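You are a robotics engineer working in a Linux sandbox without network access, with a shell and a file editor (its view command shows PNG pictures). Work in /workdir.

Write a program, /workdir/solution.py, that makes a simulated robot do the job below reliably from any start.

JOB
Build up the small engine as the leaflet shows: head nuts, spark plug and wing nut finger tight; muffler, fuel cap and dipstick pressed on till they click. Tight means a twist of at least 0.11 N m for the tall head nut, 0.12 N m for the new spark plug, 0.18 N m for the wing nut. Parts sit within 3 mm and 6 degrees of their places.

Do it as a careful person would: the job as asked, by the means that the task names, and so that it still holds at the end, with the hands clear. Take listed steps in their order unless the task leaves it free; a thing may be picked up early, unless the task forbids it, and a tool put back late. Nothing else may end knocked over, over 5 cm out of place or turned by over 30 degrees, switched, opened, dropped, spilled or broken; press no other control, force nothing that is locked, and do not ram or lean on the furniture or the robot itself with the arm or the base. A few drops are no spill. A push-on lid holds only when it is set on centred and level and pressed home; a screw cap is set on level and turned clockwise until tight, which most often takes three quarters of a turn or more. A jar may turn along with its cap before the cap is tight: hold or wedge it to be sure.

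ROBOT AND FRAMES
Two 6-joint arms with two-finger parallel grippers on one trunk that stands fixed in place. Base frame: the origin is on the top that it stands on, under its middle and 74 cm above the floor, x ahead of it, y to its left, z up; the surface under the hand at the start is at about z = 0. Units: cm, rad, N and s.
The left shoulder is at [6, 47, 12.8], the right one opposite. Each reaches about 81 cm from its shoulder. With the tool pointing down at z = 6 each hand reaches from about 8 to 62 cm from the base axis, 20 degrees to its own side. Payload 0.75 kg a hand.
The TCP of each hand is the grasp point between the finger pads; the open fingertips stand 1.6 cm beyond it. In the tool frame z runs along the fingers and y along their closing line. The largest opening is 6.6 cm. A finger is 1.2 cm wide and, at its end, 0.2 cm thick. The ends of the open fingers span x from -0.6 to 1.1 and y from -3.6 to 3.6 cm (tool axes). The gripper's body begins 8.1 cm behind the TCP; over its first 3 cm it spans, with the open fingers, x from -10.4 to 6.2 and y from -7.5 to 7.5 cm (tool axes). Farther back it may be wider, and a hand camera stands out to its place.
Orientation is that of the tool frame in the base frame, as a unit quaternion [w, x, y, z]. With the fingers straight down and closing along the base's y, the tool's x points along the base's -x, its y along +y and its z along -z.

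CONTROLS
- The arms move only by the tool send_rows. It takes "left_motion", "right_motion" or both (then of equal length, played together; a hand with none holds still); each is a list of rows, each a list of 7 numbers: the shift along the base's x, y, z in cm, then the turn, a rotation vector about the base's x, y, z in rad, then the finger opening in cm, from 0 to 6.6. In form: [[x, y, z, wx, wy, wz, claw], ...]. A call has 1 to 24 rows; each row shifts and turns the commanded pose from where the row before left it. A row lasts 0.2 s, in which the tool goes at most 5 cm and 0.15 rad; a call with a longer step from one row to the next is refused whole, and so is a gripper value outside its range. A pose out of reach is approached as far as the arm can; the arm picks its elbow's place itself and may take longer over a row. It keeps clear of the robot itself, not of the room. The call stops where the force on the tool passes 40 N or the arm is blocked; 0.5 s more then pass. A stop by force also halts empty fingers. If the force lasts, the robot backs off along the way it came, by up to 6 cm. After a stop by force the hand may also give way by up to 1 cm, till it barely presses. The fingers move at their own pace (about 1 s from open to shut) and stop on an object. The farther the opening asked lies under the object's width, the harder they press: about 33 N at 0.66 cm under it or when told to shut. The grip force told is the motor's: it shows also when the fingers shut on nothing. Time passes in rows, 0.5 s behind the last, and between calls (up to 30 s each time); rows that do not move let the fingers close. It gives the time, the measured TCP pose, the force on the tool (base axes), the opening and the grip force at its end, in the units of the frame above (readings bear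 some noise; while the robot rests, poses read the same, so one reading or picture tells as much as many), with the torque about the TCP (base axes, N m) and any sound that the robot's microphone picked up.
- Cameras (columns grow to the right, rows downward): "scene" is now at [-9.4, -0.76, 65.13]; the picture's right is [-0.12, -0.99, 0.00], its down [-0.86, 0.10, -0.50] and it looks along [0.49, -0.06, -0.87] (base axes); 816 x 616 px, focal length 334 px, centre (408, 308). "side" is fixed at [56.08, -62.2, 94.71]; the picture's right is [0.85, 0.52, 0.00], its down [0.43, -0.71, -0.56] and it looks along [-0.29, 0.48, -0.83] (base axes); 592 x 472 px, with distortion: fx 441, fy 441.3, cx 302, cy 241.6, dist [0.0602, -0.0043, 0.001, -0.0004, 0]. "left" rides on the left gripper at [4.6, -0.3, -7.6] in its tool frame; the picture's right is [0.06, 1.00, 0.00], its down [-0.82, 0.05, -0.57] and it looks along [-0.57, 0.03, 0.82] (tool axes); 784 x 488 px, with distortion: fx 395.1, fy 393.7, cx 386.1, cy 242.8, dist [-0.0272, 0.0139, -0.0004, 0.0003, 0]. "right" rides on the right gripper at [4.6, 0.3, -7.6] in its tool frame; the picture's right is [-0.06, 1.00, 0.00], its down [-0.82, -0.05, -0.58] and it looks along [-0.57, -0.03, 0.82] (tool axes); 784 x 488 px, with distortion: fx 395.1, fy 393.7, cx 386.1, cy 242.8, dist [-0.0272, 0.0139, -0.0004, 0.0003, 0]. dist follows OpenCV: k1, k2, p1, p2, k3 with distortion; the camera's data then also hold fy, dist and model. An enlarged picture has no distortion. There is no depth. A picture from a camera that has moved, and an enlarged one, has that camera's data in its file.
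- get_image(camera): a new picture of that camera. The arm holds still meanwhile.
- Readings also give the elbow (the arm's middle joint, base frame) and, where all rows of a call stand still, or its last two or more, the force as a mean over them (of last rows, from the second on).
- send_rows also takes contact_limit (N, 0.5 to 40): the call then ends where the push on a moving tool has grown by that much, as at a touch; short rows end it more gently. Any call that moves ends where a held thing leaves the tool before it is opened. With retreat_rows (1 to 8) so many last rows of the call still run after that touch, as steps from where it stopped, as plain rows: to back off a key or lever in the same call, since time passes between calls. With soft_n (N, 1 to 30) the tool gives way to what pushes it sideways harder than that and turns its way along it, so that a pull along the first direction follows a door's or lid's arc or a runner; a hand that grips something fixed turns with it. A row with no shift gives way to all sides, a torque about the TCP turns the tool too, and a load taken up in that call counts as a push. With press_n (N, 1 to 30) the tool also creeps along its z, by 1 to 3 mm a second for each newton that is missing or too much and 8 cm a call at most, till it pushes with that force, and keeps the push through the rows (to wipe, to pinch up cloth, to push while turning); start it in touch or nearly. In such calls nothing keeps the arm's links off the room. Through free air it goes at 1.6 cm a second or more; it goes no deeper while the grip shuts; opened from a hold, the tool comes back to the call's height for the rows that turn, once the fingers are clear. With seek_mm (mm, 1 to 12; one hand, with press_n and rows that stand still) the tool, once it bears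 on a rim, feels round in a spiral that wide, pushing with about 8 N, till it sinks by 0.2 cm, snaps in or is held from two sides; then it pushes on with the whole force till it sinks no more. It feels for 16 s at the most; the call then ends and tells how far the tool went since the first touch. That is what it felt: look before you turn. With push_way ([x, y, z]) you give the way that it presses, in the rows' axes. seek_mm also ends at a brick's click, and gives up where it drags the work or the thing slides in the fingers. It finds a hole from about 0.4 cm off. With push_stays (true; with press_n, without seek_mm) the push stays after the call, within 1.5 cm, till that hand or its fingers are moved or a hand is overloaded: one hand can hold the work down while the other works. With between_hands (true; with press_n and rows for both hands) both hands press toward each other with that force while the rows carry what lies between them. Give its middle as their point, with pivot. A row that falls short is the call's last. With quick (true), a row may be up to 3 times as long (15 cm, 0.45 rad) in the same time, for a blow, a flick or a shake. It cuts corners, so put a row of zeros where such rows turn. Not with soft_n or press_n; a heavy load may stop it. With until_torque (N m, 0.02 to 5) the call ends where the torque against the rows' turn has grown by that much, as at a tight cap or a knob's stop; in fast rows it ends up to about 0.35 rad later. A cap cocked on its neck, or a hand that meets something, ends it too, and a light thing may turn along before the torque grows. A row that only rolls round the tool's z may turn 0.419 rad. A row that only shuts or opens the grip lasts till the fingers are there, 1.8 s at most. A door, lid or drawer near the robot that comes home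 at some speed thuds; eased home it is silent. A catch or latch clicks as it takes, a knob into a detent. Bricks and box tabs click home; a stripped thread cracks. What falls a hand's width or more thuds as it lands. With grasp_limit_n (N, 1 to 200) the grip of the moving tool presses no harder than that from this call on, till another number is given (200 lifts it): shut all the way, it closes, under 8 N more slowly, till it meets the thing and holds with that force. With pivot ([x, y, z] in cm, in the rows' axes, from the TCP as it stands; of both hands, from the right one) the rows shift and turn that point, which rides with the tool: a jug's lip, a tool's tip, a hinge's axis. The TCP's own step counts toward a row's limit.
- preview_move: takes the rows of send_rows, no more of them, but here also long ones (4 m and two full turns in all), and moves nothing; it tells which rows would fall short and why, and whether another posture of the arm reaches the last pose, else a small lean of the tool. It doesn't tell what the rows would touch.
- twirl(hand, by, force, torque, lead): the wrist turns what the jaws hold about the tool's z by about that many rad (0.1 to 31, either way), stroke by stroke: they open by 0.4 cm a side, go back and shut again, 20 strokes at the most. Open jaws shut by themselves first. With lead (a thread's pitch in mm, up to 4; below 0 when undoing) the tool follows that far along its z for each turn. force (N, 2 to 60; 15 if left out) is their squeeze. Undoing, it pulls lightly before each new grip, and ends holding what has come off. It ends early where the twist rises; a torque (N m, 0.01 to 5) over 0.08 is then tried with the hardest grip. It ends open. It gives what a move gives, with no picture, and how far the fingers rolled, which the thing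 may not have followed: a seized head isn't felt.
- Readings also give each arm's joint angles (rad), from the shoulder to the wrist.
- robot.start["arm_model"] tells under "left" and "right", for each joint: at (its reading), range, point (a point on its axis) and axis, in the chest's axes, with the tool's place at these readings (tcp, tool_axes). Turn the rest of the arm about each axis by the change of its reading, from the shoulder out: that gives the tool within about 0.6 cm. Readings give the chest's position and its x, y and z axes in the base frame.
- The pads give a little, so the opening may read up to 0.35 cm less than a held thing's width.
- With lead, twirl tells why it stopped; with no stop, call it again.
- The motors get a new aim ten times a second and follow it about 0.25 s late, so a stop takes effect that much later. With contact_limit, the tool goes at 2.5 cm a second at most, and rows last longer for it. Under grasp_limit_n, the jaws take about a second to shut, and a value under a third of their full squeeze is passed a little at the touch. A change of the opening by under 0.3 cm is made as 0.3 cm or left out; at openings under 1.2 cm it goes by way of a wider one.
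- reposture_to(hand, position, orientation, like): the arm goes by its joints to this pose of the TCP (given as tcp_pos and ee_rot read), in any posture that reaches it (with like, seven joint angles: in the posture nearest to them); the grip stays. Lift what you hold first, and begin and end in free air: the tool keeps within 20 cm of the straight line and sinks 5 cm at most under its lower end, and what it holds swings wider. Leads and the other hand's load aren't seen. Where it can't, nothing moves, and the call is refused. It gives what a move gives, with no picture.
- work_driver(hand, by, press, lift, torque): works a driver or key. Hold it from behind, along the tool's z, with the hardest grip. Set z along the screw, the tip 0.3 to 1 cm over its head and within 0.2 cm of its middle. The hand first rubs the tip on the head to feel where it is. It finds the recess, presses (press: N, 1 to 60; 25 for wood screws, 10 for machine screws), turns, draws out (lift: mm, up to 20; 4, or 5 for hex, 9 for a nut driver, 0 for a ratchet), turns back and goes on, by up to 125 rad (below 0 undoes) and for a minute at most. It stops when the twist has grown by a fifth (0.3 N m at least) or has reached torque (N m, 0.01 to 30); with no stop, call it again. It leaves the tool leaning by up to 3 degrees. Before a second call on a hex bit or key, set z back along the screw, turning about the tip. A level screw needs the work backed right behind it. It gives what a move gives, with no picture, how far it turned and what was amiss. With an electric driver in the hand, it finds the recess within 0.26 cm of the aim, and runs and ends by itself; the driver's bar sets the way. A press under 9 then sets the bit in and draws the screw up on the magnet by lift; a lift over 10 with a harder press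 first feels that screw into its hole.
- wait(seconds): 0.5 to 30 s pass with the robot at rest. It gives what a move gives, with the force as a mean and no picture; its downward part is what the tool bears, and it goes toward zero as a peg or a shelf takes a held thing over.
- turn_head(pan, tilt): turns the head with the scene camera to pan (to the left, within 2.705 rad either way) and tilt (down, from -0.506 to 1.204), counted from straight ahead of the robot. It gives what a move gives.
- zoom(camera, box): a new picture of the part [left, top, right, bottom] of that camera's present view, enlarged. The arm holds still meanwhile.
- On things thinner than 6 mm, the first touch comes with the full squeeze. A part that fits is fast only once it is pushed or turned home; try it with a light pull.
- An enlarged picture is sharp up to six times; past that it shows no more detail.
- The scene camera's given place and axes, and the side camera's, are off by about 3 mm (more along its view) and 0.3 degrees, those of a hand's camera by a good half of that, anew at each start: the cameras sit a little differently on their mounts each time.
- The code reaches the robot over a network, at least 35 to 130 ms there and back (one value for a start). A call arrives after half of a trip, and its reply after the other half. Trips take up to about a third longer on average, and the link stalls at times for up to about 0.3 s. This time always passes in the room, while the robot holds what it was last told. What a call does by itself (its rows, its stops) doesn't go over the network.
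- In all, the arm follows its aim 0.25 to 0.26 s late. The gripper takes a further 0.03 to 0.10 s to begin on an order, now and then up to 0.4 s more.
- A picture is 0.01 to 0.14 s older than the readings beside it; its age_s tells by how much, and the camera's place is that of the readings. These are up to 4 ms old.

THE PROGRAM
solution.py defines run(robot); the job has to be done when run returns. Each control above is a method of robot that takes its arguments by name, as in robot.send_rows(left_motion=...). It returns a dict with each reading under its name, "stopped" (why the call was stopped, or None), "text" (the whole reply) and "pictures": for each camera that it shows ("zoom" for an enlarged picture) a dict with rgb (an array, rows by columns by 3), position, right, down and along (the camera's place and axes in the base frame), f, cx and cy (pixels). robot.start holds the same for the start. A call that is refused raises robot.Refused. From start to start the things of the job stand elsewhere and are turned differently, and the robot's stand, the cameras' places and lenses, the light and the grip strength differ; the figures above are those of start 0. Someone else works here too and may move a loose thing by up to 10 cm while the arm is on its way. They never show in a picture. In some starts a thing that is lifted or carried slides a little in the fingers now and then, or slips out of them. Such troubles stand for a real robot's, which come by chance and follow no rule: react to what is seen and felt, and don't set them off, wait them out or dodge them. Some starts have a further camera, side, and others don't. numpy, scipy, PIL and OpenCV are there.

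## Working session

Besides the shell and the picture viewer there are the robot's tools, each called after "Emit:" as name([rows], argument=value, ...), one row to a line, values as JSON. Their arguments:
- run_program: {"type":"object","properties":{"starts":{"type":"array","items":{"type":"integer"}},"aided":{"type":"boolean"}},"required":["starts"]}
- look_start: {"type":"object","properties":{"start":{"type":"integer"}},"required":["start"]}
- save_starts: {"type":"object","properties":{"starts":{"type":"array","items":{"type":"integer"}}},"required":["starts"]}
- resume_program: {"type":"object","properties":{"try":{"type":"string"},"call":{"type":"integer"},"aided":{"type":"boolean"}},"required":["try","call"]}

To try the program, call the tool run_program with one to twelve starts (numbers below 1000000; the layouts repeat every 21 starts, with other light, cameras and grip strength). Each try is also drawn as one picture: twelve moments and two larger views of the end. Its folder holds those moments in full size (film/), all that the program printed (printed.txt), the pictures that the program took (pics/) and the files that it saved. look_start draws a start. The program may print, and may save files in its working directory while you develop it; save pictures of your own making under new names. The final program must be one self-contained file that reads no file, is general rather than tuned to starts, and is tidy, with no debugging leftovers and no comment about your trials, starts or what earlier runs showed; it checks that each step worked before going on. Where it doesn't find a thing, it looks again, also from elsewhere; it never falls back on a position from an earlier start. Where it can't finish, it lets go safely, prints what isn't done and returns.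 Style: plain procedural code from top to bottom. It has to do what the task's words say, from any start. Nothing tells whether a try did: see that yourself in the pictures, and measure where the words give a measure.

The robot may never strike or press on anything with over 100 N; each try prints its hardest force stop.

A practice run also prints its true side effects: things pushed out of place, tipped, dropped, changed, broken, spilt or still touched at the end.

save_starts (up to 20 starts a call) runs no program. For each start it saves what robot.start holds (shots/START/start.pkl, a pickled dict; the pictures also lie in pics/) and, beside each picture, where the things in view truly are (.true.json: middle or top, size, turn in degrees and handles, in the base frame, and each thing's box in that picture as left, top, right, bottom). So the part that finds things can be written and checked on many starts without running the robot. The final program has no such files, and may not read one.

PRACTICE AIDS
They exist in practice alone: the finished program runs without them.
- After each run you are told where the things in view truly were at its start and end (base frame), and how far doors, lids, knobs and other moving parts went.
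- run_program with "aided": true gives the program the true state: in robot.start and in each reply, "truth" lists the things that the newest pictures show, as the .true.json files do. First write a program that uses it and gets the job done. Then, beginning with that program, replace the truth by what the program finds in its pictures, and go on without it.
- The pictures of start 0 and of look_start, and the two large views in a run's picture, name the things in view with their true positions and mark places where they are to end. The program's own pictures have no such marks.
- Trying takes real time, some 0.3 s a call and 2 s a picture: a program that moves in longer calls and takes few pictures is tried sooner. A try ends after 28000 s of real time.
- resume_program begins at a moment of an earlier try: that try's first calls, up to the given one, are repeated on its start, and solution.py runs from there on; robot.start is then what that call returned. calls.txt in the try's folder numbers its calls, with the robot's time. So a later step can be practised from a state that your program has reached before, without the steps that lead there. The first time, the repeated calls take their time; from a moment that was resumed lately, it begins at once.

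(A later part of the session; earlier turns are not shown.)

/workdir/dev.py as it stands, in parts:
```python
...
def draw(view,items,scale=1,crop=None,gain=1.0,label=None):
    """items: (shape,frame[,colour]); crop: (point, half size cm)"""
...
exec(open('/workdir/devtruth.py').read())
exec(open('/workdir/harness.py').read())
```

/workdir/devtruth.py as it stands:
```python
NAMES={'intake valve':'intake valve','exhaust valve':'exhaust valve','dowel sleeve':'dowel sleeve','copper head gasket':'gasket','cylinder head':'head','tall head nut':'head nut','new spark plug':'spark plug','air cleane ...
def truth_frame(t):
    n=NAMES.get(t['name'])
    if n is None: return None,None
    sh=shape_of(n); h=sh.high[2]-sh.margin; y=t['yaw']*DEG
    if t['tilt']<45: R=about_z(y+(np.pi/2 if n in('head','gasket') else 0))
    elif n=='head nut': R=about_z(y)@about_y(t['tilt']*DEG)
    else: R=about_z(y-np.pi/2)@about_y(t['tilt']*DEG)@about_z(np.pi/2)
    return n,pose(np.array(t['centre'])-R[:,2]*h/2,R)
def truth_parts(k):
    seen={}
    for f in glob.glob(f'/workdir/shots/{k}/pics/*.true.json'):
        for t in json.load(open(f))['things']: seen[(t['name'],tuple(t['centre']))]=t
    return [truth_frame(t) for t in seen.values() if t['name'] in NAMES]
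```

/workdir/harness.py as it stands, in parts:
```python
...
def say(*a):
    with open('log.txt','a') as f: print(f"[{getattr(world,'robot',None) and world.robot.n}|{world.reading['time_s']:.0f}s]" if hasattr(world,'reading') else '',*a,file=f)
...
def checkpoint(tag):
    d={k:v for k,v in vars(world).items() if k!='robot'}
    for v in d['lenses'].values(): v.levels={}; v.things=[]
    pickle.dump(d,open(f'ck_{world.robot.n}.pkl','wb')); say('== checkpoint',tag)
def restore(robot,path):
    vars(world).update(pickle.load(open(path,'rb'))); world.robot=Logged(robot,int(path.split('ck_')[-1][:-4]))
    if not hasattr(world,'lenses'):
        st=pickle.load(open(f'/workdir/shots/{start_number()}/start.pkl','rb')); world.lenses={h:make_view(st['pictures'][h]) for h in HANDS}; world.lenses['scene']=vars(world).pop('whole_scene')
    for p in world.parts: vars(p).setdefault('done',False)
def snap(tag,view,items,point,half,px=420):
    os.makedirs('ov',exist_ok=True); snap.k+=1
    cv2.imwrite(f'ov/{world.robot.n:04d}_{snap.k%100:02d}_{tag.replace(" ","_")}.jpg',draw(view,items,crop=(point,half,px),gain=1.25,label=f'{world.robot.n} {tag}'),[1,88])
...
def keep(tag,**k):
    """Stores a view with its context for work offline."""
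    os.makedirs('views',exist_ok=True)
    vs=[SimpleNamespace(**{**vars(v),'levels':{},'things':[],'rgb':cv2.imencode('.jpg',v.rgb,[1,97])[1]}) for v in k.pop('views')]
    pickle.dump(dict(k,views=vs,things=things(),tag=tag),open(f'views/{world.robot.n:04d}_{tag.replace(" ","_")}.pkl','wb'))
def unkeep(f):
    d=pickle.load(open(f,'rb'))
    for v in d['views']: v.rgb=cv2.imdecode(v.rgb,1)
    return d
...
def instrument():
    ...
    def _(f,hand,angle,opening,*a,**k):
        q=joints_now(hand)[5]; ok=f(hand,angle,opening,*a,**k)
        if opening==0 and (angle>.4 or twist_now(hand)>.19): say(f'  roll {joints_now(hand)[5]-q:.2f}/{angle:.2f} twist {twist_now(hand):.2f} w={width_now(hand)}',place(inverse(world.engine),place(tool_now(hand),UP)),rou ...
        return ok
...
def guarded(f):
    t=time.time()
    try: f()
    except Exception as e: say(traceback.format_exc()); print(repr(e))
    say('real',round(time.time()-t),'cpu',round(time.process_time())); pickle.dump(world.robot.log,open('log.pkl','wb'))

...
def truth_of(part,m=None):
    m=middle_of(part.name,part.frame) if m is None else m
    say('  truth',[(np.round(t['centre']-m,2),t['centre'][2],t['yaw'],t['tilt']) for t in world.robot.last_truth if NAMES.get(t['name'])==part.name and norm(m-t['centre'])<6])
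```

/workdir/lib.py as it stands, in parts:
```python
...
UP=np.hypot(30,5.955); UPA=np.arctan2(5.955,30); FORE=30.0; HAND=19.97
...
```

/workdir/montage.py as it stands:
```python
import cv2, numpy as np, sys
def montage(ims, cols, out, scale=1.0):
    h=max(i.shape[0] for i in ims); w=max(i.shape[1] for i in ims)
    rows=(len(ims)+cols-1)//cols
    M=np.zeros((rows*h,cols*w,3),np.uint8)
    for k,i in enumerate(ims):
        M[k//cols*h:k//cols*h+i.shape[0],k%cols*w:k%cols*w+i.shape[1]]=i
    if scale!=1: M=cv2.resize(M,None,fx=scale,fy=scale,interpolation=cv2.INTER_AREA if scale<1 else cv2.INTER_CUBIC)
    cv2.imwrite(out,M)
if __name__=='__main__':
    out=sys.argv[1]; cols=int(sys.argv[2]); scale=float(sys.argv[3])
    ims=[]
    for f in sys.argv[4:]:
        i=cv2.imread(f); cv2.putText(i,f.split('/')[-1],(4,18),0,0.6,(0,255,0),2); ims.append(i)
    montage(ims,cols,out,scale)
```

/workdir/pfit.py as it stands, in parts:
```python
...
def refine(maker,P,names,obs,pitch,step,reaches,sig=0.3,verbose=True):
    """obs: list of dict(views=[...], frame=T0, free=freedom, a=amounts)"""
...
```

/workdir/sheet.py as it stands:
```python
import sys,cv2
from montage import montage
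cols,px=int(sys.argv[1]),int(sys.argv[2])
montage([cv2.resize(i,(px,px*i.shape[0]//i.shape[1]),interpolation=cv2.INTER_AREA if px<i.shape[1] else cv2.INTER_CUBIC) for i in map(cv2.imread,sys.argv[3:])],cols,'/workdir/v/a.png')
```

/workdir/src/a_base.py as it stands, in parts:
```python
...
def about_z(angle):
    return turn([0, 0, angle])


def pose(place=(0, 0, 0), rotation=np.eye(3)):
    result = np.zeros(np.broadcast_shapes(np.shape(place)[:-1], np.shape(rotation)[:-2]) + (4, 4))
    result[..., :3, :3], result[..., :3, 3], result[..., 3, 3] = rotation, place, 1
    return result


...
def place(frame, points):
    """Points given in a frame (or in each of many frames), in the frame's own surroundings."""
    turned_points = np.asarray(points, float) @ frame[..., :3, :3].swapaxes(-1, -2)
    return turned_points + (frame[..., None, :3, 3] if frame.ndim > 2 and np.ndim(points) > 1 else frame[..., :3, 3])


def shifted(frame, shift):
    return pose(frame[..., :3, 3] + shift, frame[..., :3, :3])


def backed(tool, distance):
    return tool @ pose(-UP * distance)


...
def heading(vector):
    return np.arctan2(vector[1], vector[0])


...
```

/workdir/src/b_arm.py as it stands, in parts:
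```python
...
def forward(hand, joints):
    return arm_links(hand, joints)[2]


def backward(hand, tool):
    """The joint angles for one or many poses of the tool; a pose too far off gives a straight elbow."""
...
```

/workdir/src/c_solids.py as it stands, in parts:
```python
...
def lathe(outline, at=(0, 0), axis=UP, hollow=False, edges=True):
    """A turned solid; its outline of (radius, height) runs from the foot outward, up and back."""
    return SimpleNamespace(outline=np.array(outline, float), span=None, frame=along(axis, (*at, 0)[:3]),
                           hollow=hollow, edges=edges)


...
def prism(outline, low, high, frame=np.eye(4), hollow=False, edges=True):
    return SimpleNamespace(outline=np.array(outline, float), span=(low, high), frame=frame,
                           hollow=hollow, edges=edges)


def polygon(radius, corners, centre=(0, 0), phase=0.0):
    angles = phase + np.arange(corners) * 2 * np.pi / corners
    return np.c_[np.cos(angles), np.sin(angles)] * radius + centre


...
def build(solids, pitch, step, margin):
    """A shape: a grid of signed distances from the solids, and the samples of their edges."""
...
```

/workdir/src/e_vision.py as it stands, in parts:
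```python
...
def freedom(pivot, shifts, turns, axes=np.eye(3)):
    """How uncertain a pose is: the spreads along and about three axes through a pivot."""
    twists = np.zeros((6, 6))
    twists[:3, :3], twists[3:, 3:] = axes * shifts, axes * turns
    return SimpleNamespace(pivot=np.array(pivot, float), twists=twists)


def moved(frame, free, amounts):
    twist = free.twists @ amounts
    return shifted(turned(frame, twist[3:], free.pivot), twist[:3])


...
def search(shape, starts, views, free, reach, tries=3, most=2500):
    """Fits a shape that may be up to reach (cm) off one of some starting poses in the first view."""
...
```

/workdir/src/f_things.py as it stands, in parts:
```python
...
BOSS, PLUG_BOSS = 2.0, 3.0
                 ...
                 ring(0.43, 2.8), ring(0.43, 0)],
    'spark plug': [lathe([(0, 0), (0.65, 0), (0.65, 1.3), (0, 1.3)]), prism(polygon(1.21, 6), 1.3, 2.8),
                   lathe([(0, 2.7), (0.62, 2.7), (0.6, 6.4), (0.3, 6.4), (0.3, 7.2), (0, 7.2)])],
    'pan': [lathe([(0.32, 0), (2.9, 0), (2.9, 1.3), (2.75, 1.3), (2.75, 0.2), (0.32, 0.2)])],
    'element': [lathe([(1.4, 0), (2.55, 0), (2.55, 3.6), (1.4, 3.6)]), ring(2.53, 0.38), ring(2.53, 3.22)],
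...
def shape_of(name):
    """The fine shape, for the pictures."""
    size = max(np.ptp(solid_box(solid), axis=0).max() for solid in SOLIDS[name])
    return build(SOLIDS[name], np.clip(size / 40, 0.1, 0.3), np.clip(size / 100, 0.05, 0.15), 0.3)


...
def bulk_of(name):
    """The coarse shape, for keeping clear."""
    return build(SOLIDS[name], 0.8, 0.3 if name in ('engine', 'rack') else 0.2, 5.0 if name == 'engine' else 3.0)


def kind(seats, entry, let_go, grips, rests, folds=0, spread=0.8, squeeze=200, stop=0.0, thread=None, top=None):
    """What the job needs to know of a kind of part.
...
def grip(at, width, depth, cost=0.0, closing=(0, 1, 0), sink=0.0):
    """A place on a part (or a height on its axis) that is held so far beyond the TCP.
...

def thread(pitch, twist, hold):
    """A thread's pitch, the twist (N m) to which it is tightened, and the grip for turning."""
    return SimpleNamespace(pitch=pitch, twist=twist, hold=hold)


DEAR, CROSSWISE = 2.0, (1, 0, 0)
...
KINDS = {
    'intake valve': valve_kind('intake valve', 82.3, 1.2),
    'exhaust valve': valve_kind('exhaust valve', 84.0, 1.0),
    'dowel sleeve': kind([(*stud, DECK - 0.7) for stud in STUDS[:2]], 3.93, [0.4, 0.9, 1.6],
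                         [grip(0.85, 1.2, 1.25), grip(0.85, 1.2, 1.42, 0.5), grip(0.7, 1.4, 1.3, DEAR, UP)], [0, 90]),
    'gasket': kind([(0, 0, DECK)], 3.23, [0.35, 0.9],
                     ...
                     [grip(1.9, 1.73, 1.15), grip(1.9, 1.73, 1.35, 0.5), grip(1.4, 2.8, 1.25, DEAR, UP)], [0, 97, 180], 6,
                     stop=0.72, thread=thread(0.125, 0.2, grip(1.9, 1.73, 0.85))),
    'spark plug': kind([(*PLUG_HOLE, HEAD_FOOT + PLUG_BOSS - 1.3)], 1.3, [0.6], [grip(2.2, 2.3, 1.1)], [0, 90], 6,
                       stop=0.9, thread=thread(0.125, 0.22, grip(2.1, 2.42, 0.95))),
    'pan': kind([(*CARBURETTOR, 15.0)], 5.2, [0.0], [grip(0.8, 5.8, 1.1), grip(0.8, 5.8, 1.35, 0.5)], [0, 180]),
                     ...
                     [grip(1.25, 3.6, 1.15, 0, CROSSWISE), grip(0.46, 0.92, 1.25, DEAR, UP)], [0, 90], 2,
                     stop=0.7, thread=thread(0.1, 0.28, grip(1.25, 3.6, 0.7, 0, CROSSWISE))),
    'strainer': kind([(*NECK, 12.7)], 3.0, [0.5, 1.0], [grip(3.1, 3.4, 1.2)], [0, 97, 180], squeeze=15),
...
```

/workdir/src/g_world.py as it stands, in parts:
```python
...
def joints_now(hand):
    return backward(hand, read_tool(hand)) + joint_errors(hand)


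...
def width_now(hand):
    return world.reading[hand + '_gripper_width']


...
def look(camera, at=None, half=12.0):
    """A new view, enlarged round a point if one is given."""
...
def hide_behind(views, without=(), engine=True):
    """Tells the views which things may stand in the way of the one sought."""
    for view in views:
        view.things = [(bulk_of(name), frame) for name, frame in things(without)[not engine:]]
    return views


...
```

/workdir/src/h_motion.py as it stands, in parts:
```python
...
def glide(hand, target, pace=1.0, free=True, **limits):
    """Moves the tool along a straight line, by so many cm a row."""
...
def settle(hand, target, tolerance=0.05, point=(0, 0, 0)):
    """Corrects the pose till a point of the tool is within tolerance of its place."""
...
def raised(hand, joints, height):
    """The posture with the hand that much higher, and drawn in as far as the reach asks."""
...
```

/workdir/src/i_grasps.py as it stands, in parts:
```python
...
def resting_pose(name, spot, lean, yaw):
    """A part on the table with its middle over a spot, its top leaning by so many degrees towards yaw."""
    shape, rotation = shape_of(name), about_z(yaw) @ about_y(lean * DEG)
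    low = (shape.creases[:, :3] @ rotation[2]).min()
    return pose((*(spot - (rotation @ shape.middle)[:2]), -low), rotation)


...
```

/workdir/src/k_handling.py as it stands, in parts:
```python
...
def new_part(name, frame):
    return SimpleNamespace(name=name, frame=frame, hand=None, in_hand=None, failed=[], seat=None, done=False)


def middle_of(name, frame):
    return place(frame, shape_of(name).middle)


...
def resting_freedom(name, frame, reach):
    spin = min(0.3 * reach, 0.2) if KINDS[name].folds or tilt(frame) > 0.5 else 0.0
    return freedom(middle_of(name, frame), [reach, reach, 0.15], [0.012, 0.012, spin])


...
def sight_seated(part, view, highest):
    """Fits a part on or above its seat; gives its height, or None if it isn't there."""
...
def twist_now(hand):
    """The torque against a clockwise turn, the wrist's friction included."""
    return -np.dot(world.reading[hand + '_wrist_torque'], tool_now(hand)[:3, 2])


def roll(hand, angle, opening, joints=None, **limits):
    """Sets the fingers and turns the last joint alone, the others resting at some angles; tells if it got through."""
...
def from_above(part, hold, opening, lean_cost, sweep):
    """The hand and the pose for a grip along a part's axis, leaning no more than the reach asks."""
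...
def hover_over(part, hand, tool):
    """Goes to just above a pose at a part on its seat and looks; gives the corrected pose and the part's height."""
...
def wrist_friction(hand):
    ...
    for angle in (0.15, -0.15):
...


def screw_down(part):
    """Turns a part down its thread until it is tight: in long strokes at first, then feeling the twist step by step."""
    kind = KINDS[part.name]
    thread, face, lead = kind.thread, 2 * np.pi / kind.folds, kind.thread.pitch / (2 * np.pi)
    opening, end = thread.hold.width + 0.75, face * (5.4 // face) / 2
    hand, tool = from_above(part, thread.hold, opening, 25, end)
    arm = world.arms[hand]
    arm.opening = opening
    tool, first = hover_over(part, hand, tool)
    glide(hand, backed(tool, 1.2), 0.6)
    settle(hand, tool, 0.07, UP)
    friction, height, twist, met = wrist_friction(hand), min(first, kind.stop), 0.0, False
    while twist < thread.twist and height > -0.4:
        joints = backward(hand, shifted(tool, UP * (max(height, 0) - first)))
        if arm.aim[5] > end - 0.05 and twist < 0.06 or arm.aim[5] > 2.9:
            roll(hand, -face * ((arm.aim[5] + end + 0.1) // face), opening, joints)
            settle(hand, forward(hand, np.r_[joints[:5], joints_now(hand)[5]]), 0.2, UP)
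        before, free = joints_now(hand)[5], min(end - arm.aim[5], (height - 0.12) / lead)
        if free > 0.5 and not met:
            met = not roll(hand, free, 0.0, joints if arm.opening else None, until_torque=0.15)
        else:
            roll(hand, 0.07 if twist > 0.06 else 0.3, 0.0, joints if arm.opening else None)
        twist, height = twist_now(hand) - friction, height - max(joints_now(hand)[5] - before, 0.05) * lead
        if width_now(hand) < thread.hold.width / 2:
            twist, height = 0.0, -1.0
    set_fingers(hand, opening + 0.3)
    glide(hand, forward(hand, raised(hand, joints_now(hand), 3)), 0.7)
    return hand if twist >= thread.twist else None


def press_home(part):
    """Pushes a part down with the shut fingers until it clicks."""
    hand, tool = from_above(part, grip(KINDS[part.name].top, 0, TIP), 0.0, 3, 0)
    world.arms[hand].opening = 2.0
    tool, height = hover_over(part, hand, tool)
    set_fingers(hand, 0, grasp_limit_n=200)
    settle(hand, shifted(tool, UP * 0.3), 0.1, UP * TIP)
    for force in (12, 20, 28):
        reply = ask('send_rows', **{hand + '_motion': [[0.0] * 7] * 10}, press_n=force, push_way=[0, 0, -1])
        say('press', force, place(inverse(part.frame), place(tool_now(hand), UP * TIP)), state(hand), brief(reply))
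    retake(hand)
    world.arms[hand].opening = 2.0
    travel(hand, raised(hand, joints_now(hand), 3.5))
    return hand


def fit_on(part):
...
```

View /workdir/v/a.png

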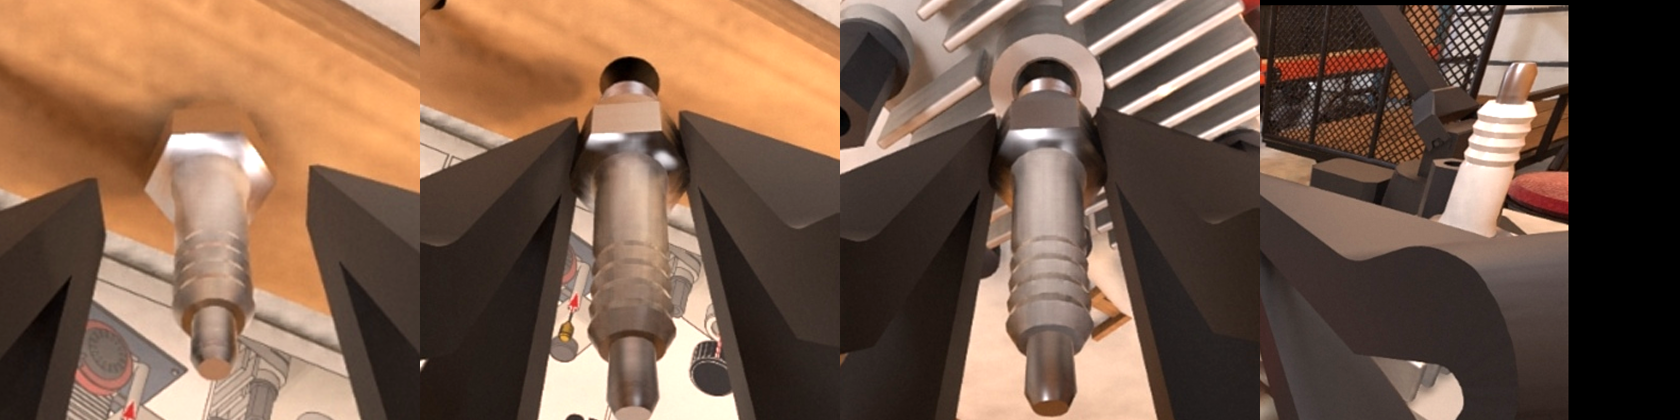

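```bash
cd /workdir; cat >> pfit.py <<'E'
def load_obs(files,name,shifts,turns,fix=None,bystander=False):
    obs=[]
    for f in files:
        d=unkeep(f); F=[q for n,q in d['things'] if n==name][0] if bystander else d['frame']
        if fix: F=fix(F)
        for v in d['views']: v.things=[(bulk_of(n),q) for n,q in d['things'] if n!=name]
        obs.append(dict(views=d['views'],frame=F,free=freedom(middle_of(name,F),shifts,turns),a=np.zeros(6),f=f))
    return obs
def show_obs(obs,solids,half,px=330,cols=4):
    sh=build(solids,.15,.05,.3); out=[]
    for o in obs:
        T=moved(o['frame'],o['free'],o['a']); print(o['f'][-32:],o['score'],o['n'],(o['free'].twists@o['a'])[:3],T[:3,3])
        if o['n']>30: out.append(draw(o['views'][0],[(sh,T)],crop=(place(T,sh.middle),half,px),gain=1.2))
    montage(out[:cols*2],cols,'v/a.png')
E
cat > m_plug.py <<'E'
from pfit import *
def plug(P):
    return [lathe([(0,0),(P['r0']-.1,0),(P['r0'],.12),(P['r0'],1.3),(0,1.3)]),prism(polygon(1.205,6),P['h0'],P['h1']),
      lathe([(0,2.),(P['rs'],2.),(P['rs'],P['h1']),(P['rc'],P['h2']),(P['rc2'],P['h3']),(P['rt']+.06,P['h4']),(P['rt'],P['h4']),(P['rt'],P['h5']),(P['rt2'],7.2),(0,7.2)])]
P=dict(r0=.65,h0=1.3,h1=2.5,rs=1.0,rc=.65,h2=2.9,rc2=.55,h3=5.8,h4=6.2,rt=.3,h5=7.0,rt2=.2)
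V='runs/021_start6/views/'; g=lambda *a:[glob.glob(V+x+'*')[0] for x in a]; n='spark plug'
obs=load_obs(g('0517'),n,[.1,.1,.2],[.005,.005,.05],lambda F:shifted(F,UP*.1))+load_obs(g('0522','0524','0527'),n,[.1,.1,.2],[.02,.02,.05],lambda F:shifted(F,UP*.1))
obs+=load_obs(g('0534','0537'),n,[.03,.03,.1],[.005,.005,.05],lambda F:pose((27.0,1.2,18.5),F[:3,:3]))
d=unkeep(g('0687')[0]); E=d['things'][0][1]; print(E[:3,3])
for o in obs[-2:]: o['frame'][:2,3]=place(E,(0,-1.2,0))[:2]
obs+=load_obs(g('0584','0612','0632','0657','0687','0694','0697'),n,[.03,.03,.03],[.005,.005,.05],lambda F:pose(place(E,(0,-1.2,18.0)),about_z(heading(F[:3,0]))),True)
P=refine(plug,P,list(P),obs,.1,.05,[.3,.25,.2,.15,.1,.1,.07,.05,.05])
show_obs(obs[:2]+obs[3:],plug(P),4)
E
python3 m_plug.py
```

```text
[27.02  2.4  -0.06]
r0=0.720, h0=1.332, h1=2.660, rs=1.061, rc=0.623, h2=2.822, rc2=0.592, h3=6.023, h4=6.306, rt=0.310, h5=6.996, rt2=0.210
t6/views/0517_see_spark_plug.pkl [0.44 0.46] 752 [0.   0.   0.02] [ 40.65 -29.67   2.64]
6/views/0522_held_spark_plug.pkl [0.55] 312 [ 0.02  0.01 -0.03] [ 40.59 -30.04   5.2 ]
6/views/0527_held_spark_plug.pkl [0.55] 315 [ 0.04 -0.01 -0.14] [27.06  1.09 19.8 ]
t6/views/0534_set_spark_plug.pkl [0.47] 380 [ 0.06 -0.07 -0.08] [27.08  1.13 18.42]
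t6/views/0537_set_spark_plug.pkl [0.56] 343 [ 0.01 -0.02 -0.06] [27.04  1.18 18.44]
t6/views/0584_set_spark_plug.pkl [0.54] 373 [ 0.01 -0.05 -0.04] [27.    1.14 17.9 ]
1_start6/views/0612_held_pan.pkl [0.46] 380 [ 0.07 -0.05 -0.01] [27.08  1.16 17.93]
art6/views/0632_held_element.pkl [0.48] 384 [ 0.08 -0.06 -0.05] [27.08  1.16 17.89]
1_start6/views/0657_held_lid.pkl [0.46] 282 [ 0.06 -0.06 -0.04] [27.07  1.15 17.89]
rt6/views/0687_held_wing_nut.pkl [0.58] 131 [-0.01 -0.02 -0.1 ] [26.99  1.18 17.84]
art6/views/0694_set_wing_nut.pkl [0.55] 289 [-0.03 -0.01 -0.08] [26.98  1.2  17.85]
art6/views/0697_set_wing_nut.pkl [0.48] 243 [ 0.05 -0.05 -0.05] [27.06  1.15 17.89]
```

View /workdir/v/a.png

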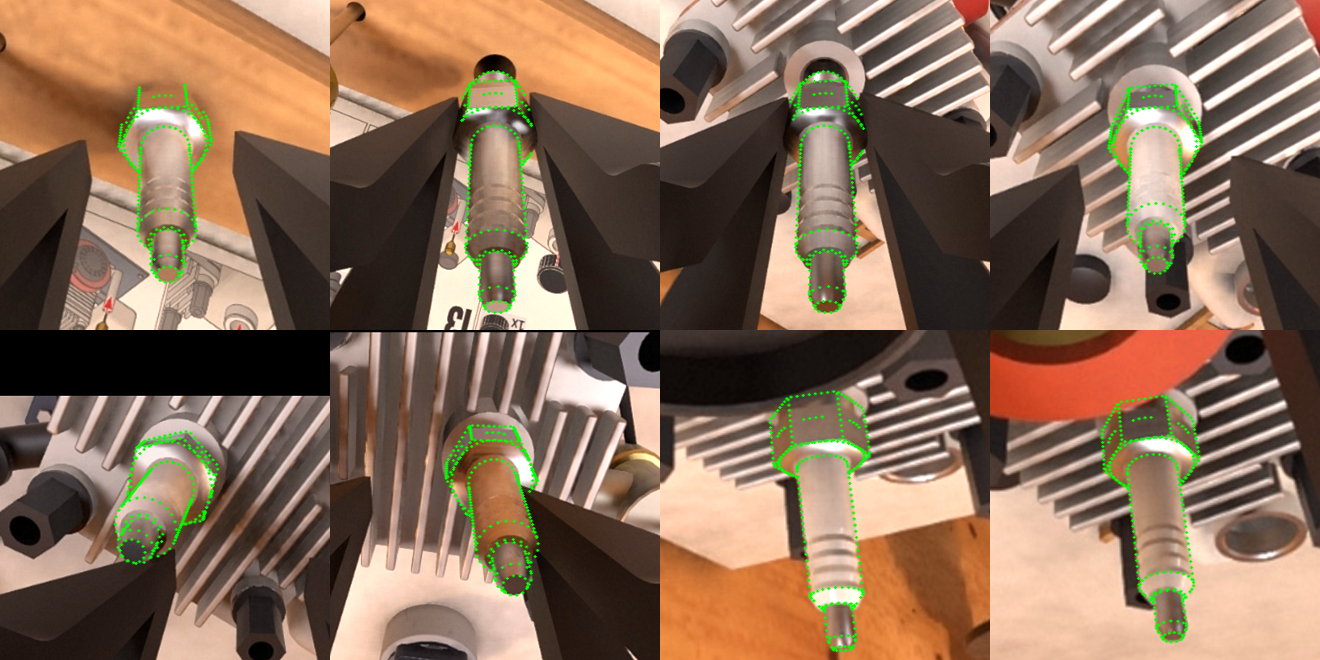

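```bash
cd /workdir; python3 - <<'E'
s=open('src/f_things.py').read()
a=s.index("    'spark plug': [lathe"); b=s.index("    'pan': [lathe")
s=s[:a]+"""    'spark plug': [lathe([(0, 0), (0.6, 0), (0.69, 0.12), (0.69, 1.4), (0, 1.4)]), prism(polygon(1.205, 6), 1.33, 2.66),
                   lathe([(0, 2.5), (0.62, 2.5), (0.6, 6.02), (0.33, 6.3), (0.31, 7.0), (0.21, 7.2), (0, 7.2)])],
"""+s[b:]
s=s.replace("""HEAD_FOOT + PLUG_BOSS - 1.3)], 1.3, [0.6], [grip(2.2, 2.3, 1.1)], [0, 90], 6,
                       stop=0.9, thread=thread(0.125, 0.22, grip(2.1, 2.42, 0.95))),""","""HEAD_FOOT + PLUG_BOSS - 1.25)], 1.25, [0.3], [grip(2.1, 2.3, 1.05)], [0, 90], 6,
                       stop=0.51, thread=thread(0.125, 0.22, grip(2.05, 2.42, 1.0))),""")
s=s.replace("stop=0.72, thread","stop=0.75, thread")
s=s.replace("stop=0.7, thread=thread(0.1, 0.28, grip(1.25, 3.6, 0.7, 0, CROSSWISE))),","stop=0.65, thread=thread(0.1, 0.28, grip(1.25, 3.6, 0.85), 1.65, 0.6)),")
s=s.replace('''def thread(pitch, twist, hold):
    """A thread's pitch, the twist (N m) to which it is tightened, and the grip for turning."""
    return SimpleNamespace(pitch=pitch, twist=twist, hold=hold)''','''def thread(pitch, twist, hold, shut=0.0, play=0.0):
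    """A thread's pitch, the twist (N m) to which it is tightened, and the grip for turning.

    Fingers that push against wings only shut so far, and have some play before they meet them.
    """
    return SimpleNamespace(pitch=pitch, twist=twist, hold=hold, shut=shut, play=play)''')
open('src/f_things.py','w').write(s)
s=open('src/k_handling.py').read()
a=s.index("    opening, end = thread.hold.width"); b=s.index("def press_home(")
s=s[:a]+'''    opening, end = thread.hold.width + 0.75, (face * (5.4 // face) + thread.play) / 2
    hand, tool = from_above(part, thread.hold, opening, 25, end)
    arm = world.arms[hand]
    arm.opening = opening
    tool, first = hover_over(part, hand, tool)
    glide(hand, backed(tool, 1.2), 0.6)
    settle(hand, tool, 0.07, UP)
    friction, twist, met, play = wrist_friction(hand), 0.0, False, thread.play
    height = kind.stop if first > kind.stop - 0.25 else first
    while twist < thread.twist and height > -0.4:
        joints = backward(hand, shifted(tool, UP * (max(height, 0) - first)))
        if arm.aim[5] > end - 0.05 and twist < 0.08 or arm.aim[5] > 2.9:
            roll(hand, -face * ((arm.aim[5] + end + 0.1 - thread.play) // face) - thread.play, opening, joints)
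            settle(hand, forward(hand, np.r_[joints[:5], joints_now(hand)[5]]), 0.2, UP)
            play = thread.play
        before, free = joints_now(hand)[5], min(end - arm.aim[5], (height - 0.08) / lead + play)
        rest = joints if arm.opening == opening else None
        if free > 0.5 and not met:
            met = not roll(hand, free, thread.shut, rest, until_torque=0.16)
        else:
            roll(hand, 0.08 if twist > 0.08 else 0.3, thread.shut, rest)
        done = max(joints_now(hand)[5] - before, 0.05)
        twist, height, play = twist_now(hand) - friction, height - max(done - play, 0) * lead, max(play - done, 0)
        if width_now(hand) < 1.0:
            twist, height = 0.0, -1.0
    roll(hand, -thread.play / 2, opening + 0.3)
    glide(hand, forward(hand, raised(hand, joints_now(hand), 3)), 0.7)
    return hand if twist >= thread.twist else None


'''+s[b:]
open('src/k_handling.py','w').write(s)
s=open('harness.py').read()
s=s.replace("if opening==0 and","if opening<2 and")
open('harness.py','w').write(s)
E
cat > solution.py <<'E'
import sys; sys.path.insert(0,'/workdir')
exec(open('/workdir/dev.py').read())
def run(robot):
    instrument()
    def job():
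        restore(robot,'/workdir/runs/021_start6/ck_694.pkl')
        for n,starts in (('fuel cap',[pose((45.9,18.1,0))]),('dipstick',[pose((41.07,-34.3,.4))]),('muffler',[resting_pose('muffler',np.array([23.8,38.4]),90,a*DEG) for a in range(15,360,90)])):
            v=look('scene',middle_of(n,starts[0]),7); hide_behind([v]); R=search(shape_of(n),starts,[v],resting_freedom(n,starts[0],1),1.5)
            say(n,R.score,R.frame[:3,3],heading(R.frame[:3,2])/DEG); snap(n,v,[(shape_of(n),R.frame)],middle_of(n,R.frame),6); keep('first '+n,views=[v],name=n,frame=R.frame); world.parts.append(new_part(n,R.frame))
        p=[p for p in world.parts if p.name=='wing nut'][0]
        h=screw_down(p); say('tight',h); sight_seated(p,look('right'),1); truth_of(p); p.done=True; checkpoint('wing')
        for name in ('strainer','fuel cap','dipstick','muffler'):
            p=[p for p in world.parts if p.name==name][0]; p.seat=KINDS[name].seats[0]
            fit_on(p)
    guarded(job)
E
```

```text
(no output)
```

Emit:
resume_program(try="021_start6", call=694, aided=true)

```text
start 6: the program ran to its end; ended at 1246 s after 124 calls; force stops 0; side effects: none; picture: runs/022_start6/film.png
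truly, at the start (base frame, cm): intake valve middle [34.3, -23.5, 0.7], turned -171.0 degrees; exhaust valve middle [42.2, -7.1, 0.7], turned -113.0 degrees; dowel sleeve middle [12.1, 4.5, 0.7], turned 107.0 degrees; dowel sleeve middle [15.3, 22.7, 0.7], turned -72.0 degrees; copper head gasket middle [40.6, 30.6, 1.3], turned -71.0 degrees; cylinder head middle [23.9, 27.5, 1.5], turned -75.0 degrees; air cleaner pan middle [51.2, 0.2, 0.7], turned 20.0 degrees; pleated element middle [15.9, -15.8, 1.8], turned 127.0 degrees; air cleaner lid middle [24.4, -38.9, 0.6], turned 0.0 degrees; tank strainer middle [9.2, 30.8, 1.6], turned 27.0 degrees; tall head nut middle [45.8, 8.5, 0.9], turned -170.0 degrees; tall head nut middle [11.3, 14.0, 0.9], turned 95.0 degrees; tall head nut middle [30.1, -17.6, 0.9], turned -116.0 degrees; tall head nut middle [41.1, -0.5, 0.9], turned -160.0 degrees; new spark plug middle [40.9, -29.5, 6.4], turned -88.0 degrees; wing nut middle [24.9, -18.4, 0.8], turned -117.0 degrees
truly, at the end (base frame, cm): intake valve middle [34.3, -23.5, 0.8], turned -171.0 degrees; exhaust valve middle [42.2, -7.1, 0.7], turned -113.0 degrees; copper head gasket middle [27.0, 2.4, 16.1], turned -90.0 degrees; cylinder head middle [27.0, 2.4, 17.6], turned -90.0 degrees; air cleaner pan middle [23.9, -8.0, 15.7], turned 28.0 degrees; pleated element middle [24.0, -8.1, 17.1], turned 89.0 degrees; air cleaner lid middle [24.0, -8.1, 18.6], turned 30.0 degrees; tank strainer middle [18.8, 32.1, 1.6], turned 28.0 degrees; tall head nut middle [24.0, 6.5, 19.6], turned 156.0 degrees; tall head nut middle [30.0, 6.5, 19.6], turned 34.0 degrees; tall head nut middle [30.6, -1.5, 19.6], turned -54.0 degrees; tall head nut middle [23.4, -1.5, 19.6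], turned -179.0 degrees; new spark plug middle [27.0, 1.2, 21.6], turned -52.0 degrees; wing nut middle [24.0, -8.0, 20.2], turned -102.0 degrees; muffler middle [23.8, 38.4, 2.1], turned 15.0 degrees; fuel cap middle [45.9, 18.1, 1.0], turned 51.0 degrees
Trouble('the strainer is not where it was')
```

```bash
cd /workdir; W=190 ./lg $(ls runs | tail -1) 205 | head -120
```

```text
[695|1072s] fuel cap 0.7054253337753388 [45.75 17.7 0.25] 154.9623800191067
[696|1072s] dipstick 0.497827624049927 [40.61 -34.57 0.51] -121.16496158978053
[697|1072s] muffler 0.6657887004797874 [27.54 39.15 2.36] -164.79068313391076
[700|1080s] seated wing nut 0.55 0.54 n 236 at [0.06 0.01 0.54] tilt 0.6
[708|1090s] roll 1.86/1.88 twist 0.14 w=1.7 [-2.96 -10.56 21.06] 0.7
[710|1097s] roll 3.72/3.74 twist 0.13 w=1.68 [-2.97 -10.62 20.94] 0.7
[712|1105s] roll 3.71/3.74 twist 0.13 w=1.6 [-2.95 -10.62 20.81] 0.9
[714|1113s] roll 3.72/3.74 twist 0.17 w=1.65 [-2.88 -10.6 20.82] 0.6
[716|1121s] roll 3.72/3.74 twist 0.14 w=1.68 [-2.91 -10.66 20.81] 0.8
[718|1129s] roll 3.72/3.74 twist 0.15 w=1.68 [-2.89 -10.64 20.68] 0.8
[720|1133s] ! send_rows stopped=stopped in row 5 (right hand): the held thing left the tool; the commanded pose is now the measured one
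[721|1136s] roll 1.04/3.74 twist -0.02 w=1.62 [-3.02 -10.43 20.66] 0.7
[742|1157s] roll 0.30/0.30 twist 0.21 w=1.67 [-2.87 -10.51 20.43] 0.7
[776|1198s] roll 0.29/0.30 twist 0.19 w=1.68 [-3.01 -10.39 20.31] 0.6
[780|1201s] roll 0.30/0.30 twist 0.19 w=1.68 [-2.93 -10.49 20.31] 0.6
[808|1232s] roll 0.29/0.30 twist 0.31 w=1.63 [-2.9 -10.45 20.38] 0.4
[809|1233s] roll 0.08/0.08 twist 0.41 w=1.65 [-2.91 -10.47 20.38] 0.4
[811|1236s] tight right
[812|1236s] seated wing nut 0.02 0.44 n 224 at [0.02 -0.02 0.01] tilt 0.4
[812|1236s] truth [(([0.06, 0.09, 0.05]), 20.2, -102.0, 0)]
[812|1236s] == checkpoint wing
[812|1236s] plan strainer at [9.2 30.8 0.] 0.62 left lean 0 [-1.4 -0.4 2.7 0. 0.9 -0.5] [-1. 0.2 1.6 0. 1.4 -0.2]
[815|1244s] part strainer 0.84 n 171 off [0.27 0.14 0.08] [-0.7 -1.1 0.]
[818|1246s] part strainer False 0.06 n 351 off [0.88 -1.43 0.03] [0.1 -0. 0.]
[818|1246s] Traceback (most recent call last):
<run_path>.Trouble: the strainer is not where it was

[818|1246s] real 198 cpu 4
```

```bash
cd /workdir; python3 - <<'E'
s=open('src/f_things.py').read()
s=s.replace("stop=0.65, thread","stop=0.6, thread")
open('src/f_things.py','w').write(s)
s=open('src/k_handling.py').read()
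s=s.replace("friction, twist, met, play = wrist_friction(hand), 0.0, False, thread.play","friction, twist, wary, play = wrist_friction(hand), 0.0, 0, thread.play")
s=s.replace('''        if free > 0.5 and not met:
            met = not roll(hand, free, thread.shut, rest, until_torque=0.16)
        else:
            roll(hand, 0.08 if twist > 0.08 else 0.3, thread.shut, rest)
''','''        if free > 0.5 and wary <= 0 and twist < 0.1:
            wary = 0 if roll(hand, free, thread.shut, rest, until_torque=0.16) else 2
        else:
            roll(hand, 0.08 if twist > 0.1 or wary == 2 else 0.3, thread.shut, rest)
            wary -= 1
''').replace("and twist < 0.08 or","and twist < 0.1 or")
open('src/k_handling.py','w').write(s)
E
cat > solution.py <<'E'
import sys; sys.path.insert(0,'/workdir')
exec(open('/workdir/dev.py').read())
def run(robot):
    instrument()
    def job():
        restore(robot,'/workdir/runs/022_start6/ck_812.pkl')
        for name in ('strainer','fuel cap','dipstick','muffler'):
            p=[p for p in world.parts if p.name==name][0]; p.seat=KINDS[name].seats[0]
            try: fit_on(p)
            except Trouble as e:
                say(e)
                if name=='strainer': p.frame=pose((18.8,32.1,0)); fit_on(p)
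                else: raise
    guarded(job)
E
```

```text
(no output)
```

Emit:
resume_program(try="022_start6", call=812, aided=true)

```text
start 6: the program ran to its end; ended at 1326 s after 72 calls; force stops 0; side effects: edger engine leaflet is still touched; picture: runs/023_start6/film.png
truly, at the start (base frame, cm): intake valve middle [34.3, -23.5, 0.7], turned -171.0 degrees; exhaust valve middle [42.2, -7.1, 0.7], turned -113.0 degrees; dowel sleeve middle [12.1, 4.5, 0.7], turned 107.0 degrees; dowel sleeve middle [15.3, 22.7, 0.7], turned -72.0 degrees; copper head gasket middle [40.6, 30.6, 1.3], turned -71.0 degrees; cylinder head middle [23.9, 27.5, 1.5], turned -75.0 degrees; air cleaner pan middle [51.2, 0.2, 0.7], turned 20.0 degrees; pleated element middle [15.9, -15.8, 1.8], turned 127.0 degrees; air cleaner lid middle [24.4, -38.9, 0.6], turned 0.0 degrees; tank strainer middle [9.2, 30.8, 1.6], turned 27.0 degrees; tall head nut middle [45.8, 8.5, 0.9], turned -170.0 degrees; tall head nut middle [11.3, 14.0, 0.9], turned 95.0 degrees; tall head nut middle [30.1, -17.6, 0.9], turned -116.0 degrees; tall head nut middle [41.1, -0.5, 0.9], turned -160.0 degrees; new spark plug middle [40.9, -29.5, 6.4], turned -88.0 degrees; wing nut middle [24.9, -18.4, 0.8], turned -117.0 degrees
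truly, at the end (base frame, cm): intake valve middle [34.3, -23.5, 0.8], turned -171.0 degrees; exhaust valve middle [42.2, -7.1, 0.7], turned -113.0 degrees; copper head gasket middle [27.0, 2.4, 16.1], turned -90.0 degrees; cylinder head middle [27.0, 2.4, 17.6], turned -90.0 degrees; air cleaner pan middle [23.9, -8.0, 15.7], turned 28.0 degrees; pleated element middle [24.0, -8.1, 17.1], turned 89.0 degrees; air cleaner lid middle [24.0, -8.1, 18.6], turned 30.0 degrees; tank strainer middle [28.3, 13.7, 14.3], turned 73.0 degrees; tall head nut middle [24.0, 6.5, 19.6], turned 156.0 degrees; tall head nut middle [30.0, 6.5, 19.6], turned 34.0 degrees; tall head nut middle [30.6, -1.5, 19.6], turned -54.0 degrees; tall head nut middle [23.4, -1.5, 19.6], turned -179.0 degrees; new spark plug middle [27.0, 1.2, 21.6], turned -52.0 degrees; wing nut middle [24.0, -8.0, 20.2], turned -102.0 degrees; muffler middle [23.8, 38.4, 2.1], turned 15.0 degrees; fuel cap middle [28.2, 13.7, 15.5], turned 22.0 degrees
Trouble('the dipstick is not where it was')
```

```bash
cd /workdir; W=230 ./lg $(ls runs | tail -1) 819 | head -120
```

```text
[820|1249s] part strainer 0.85 n 171 off [0.23 -0.04 0.03] [-1.5 -0.1 0.]
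[824|1252s] part strainer 0.81 n 338 off [0.23 -0.05 0.02] [-2. -0.1 0.]
[827|1256s] fingers (0,) w=3.37 g=13.3 F=[-2.2, 0.3, 2.5] M=[0.1, 0.09, 0.06]
[829|1258s] held strainer 0.72 (0.72/0.71) n 154 off [0.03 0.06 0.02] [-1.3 0.4 -0.] w=3.37
[831|1261s] held strainer 0.73 (0.65/0.73) n 158 off [0. -0.01 -0.05] [1.3 1.7 -0.] w=3.37
[834|1263s] held strainer 0.72 (0.72/0.72) n 161 off [0.04 -0.01 -0.] [0.1 0. -0.] w=3.37
[839|1268s] over seat [-0.01 -0.07 2.39] w=3.37 g=13.2 F=[0.3, -0.7, 7.4] M=[0.06, 0.16, 0.01]
[840|1271s] over seat [0.01 -0.08 0.51] w=3.37 g=12.9 F=[-0.2, -0.5, 4.2] M=[0.1, 0.08, 0.08]
[841|1272s] fingers (4.47,) w=4.45 g=0.0 F=[2.1, -2.1, 4.2] M=[0.1, 0.16, 0.03]
[843|1274s] seated strainer 0.1 0.75 n 164 at [0.08 0.01 0.11] tilt 1.0
[843|1274s] == checkpoint on strainer
[843|1274s] truth [(([-0.11, 0.07, -0.03]), 14.3, 73.0, 0)]
[843|1274s] == checkpoint done strainer
[843|1274s] plan fuel cap at [45.7 17.7 0.3] 0.54 left lean 0 [-0.6 0.6 1.4 0. 1.1 -0.1] [-1. 0.2 1.6 -0. 1.4 0.1]
[845|1277s] part fuel cap 0.66 n 96 off [0.07 0.15 0.] [-0.2 0.2 -0.]
[854|1284s] part fuel cap 0.64 n 175 off [0.11 0.16 -0.16] [0.4 -1. 0.]
[857|1288s] fingers (0,) w=4.54 g=28.9 F=[10.2, -6.4, 0.3] M=[0.09, 0.09, -0.07]
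[859|1290s] held fuel cap 0.65 (0.65/0.68) n 85 off [-0.01 0.07 0.03] [0.8 0.8 -0.] w=4.54
[861|1294s] held fuel cap 0.67 (0.67/0.73) n 86 off [0.03 -0.02 -0.] [0. 0.9 0.] w=4.54
[864|1296s] held fuel cap 0.69 (0.69/0.71) n 86 off [-0.02 -0. -0.03] [0. 0.4 0.] w=4.54
[866|1298s] over seat [0.08 -0.13 0.88] w=4.56 g=29.2 F=[1.3, 0.8, 10.5] M=[0.21, 0.07, -0.05]
[867|1299s] over seat [0.07 -0.13 0.84] w=4.54 g=28.4 F=[1.3, -3.0, 15.5] M=[0.15, 0.19, 0.01]
[868|1300s] fingers (5.64,) w=5.64 g=0.0 F=[0.0, -0.3, 3.4] M=[-0.07, 0.04, 0.12]
[870|1302s] seated fuel cap 0.76 0.52 n 95 at [-0.01 0.02 0.76] tilt 0.2
[870|1302s] == checkpoint on fuel cap
[872|1304s] seated fuel cap 0.84 0.50 n 85 at [-0.02 0.06 0.83] tilt 0.5
[873|1306s] fingers (0,) w=0.0 g=19.9 F=[-3.7, 3.2, -0.7] M=[0.17, 0.01, 0.12]
[876|1308s] ! send_rows heard=snap
[876|1310s] press 12 [0.09 0.01 1.24] w=0.0 g=20.4 F=[0.2, 1.3, 15.6] M=[0.34, 0.12, -0.01] heard=snap
[877|1313s] press 20 [0.09 0. 1.25] w=0.0 g=20.2 F=[-1.3, 2.3, 24.3] M=[0.53, 0.16, 0.01] 
[878|1316s] press 28 [0.09 -0. 1.25] w=0.0 g=20.0 F=[-1.3, 2.1, 34.0] M=[0.73, 0.28, 0.02] 
[881|1318s] seated fuel cap 0.3 0.61 n 87 at [-0.01 0.07 0.3] tilt 0.2
[881|1318s] truth [(([-0.13, 0.03, -0.06]), 15.5, 22.0, 0)]
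[881|1318s] == checkpoint done fuel cap
[881|1318s] plan dipstick at [40.6 -34.6 0.5] 1.18 right lean -38 [0.4 0.5 1.3 -0.1 1.9 -0.1] [1.5 0.5 1.2 -0.6 1.1 -2.]
[884|1325s] part dipstick False 0.36 n 77 off [1.17 -0.34 -0.21] [0.3 0.1 0.]
[884|1325s] the dipstick is not where it was
[884|1325s] Traceback (most recent call last):
<run_path>.Trouble: the dipstick is not where it was

[884|1325s] real 121 cpu 5
```

```bash
cd /workdir
python3 sheet.py 4 330 runs/023_start6/ov/{0854,0864,0881,0884}*{cap,dipstick}*.jpg runs/022_start6/ov/069[567]* 2>&1 | tail -1; ls runs/023_start6/ov | tr '\n' ' '; ls runs/023_start6/pics | tail -3
```

```text
AttributeError: 'NoneType' object has no attribute 'shape'
0815_01_see_strainer_0.84.jpg 0818_02_see_strainer_0.07.jpg 0820_03_see_strainer_0.85.jpg 0824_04_see_strainer_0.81.jpg 0829_05_held_strainer_0.72.jpg 0831_06_held_strainer_0.73.jpg 0834_07_held_strainer_0.72.jpg 0843_08_set_strainer_0.75.jpg 0845_09_see_fuel_cap_0.66.jpg 0854_10_see_fuel_cap_0.64.jpg 0859_11_held_fuel_cap_0.65.jpg 0861_12_held_fuel_cap_0.67.jpg 0864_13_engine.jpg 0864_14_held_fuel_cap_0.69.jpg 0870_15_set_fuel_cap_0.52.jpg 0872_16_set_fuel_cap_0.50.jpg 0881_17_set_fuel_cap_0.61.jpg 0884_18_see_dipstick_0.36.jpg 951_left.png
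955_right.json
955_right.png
```

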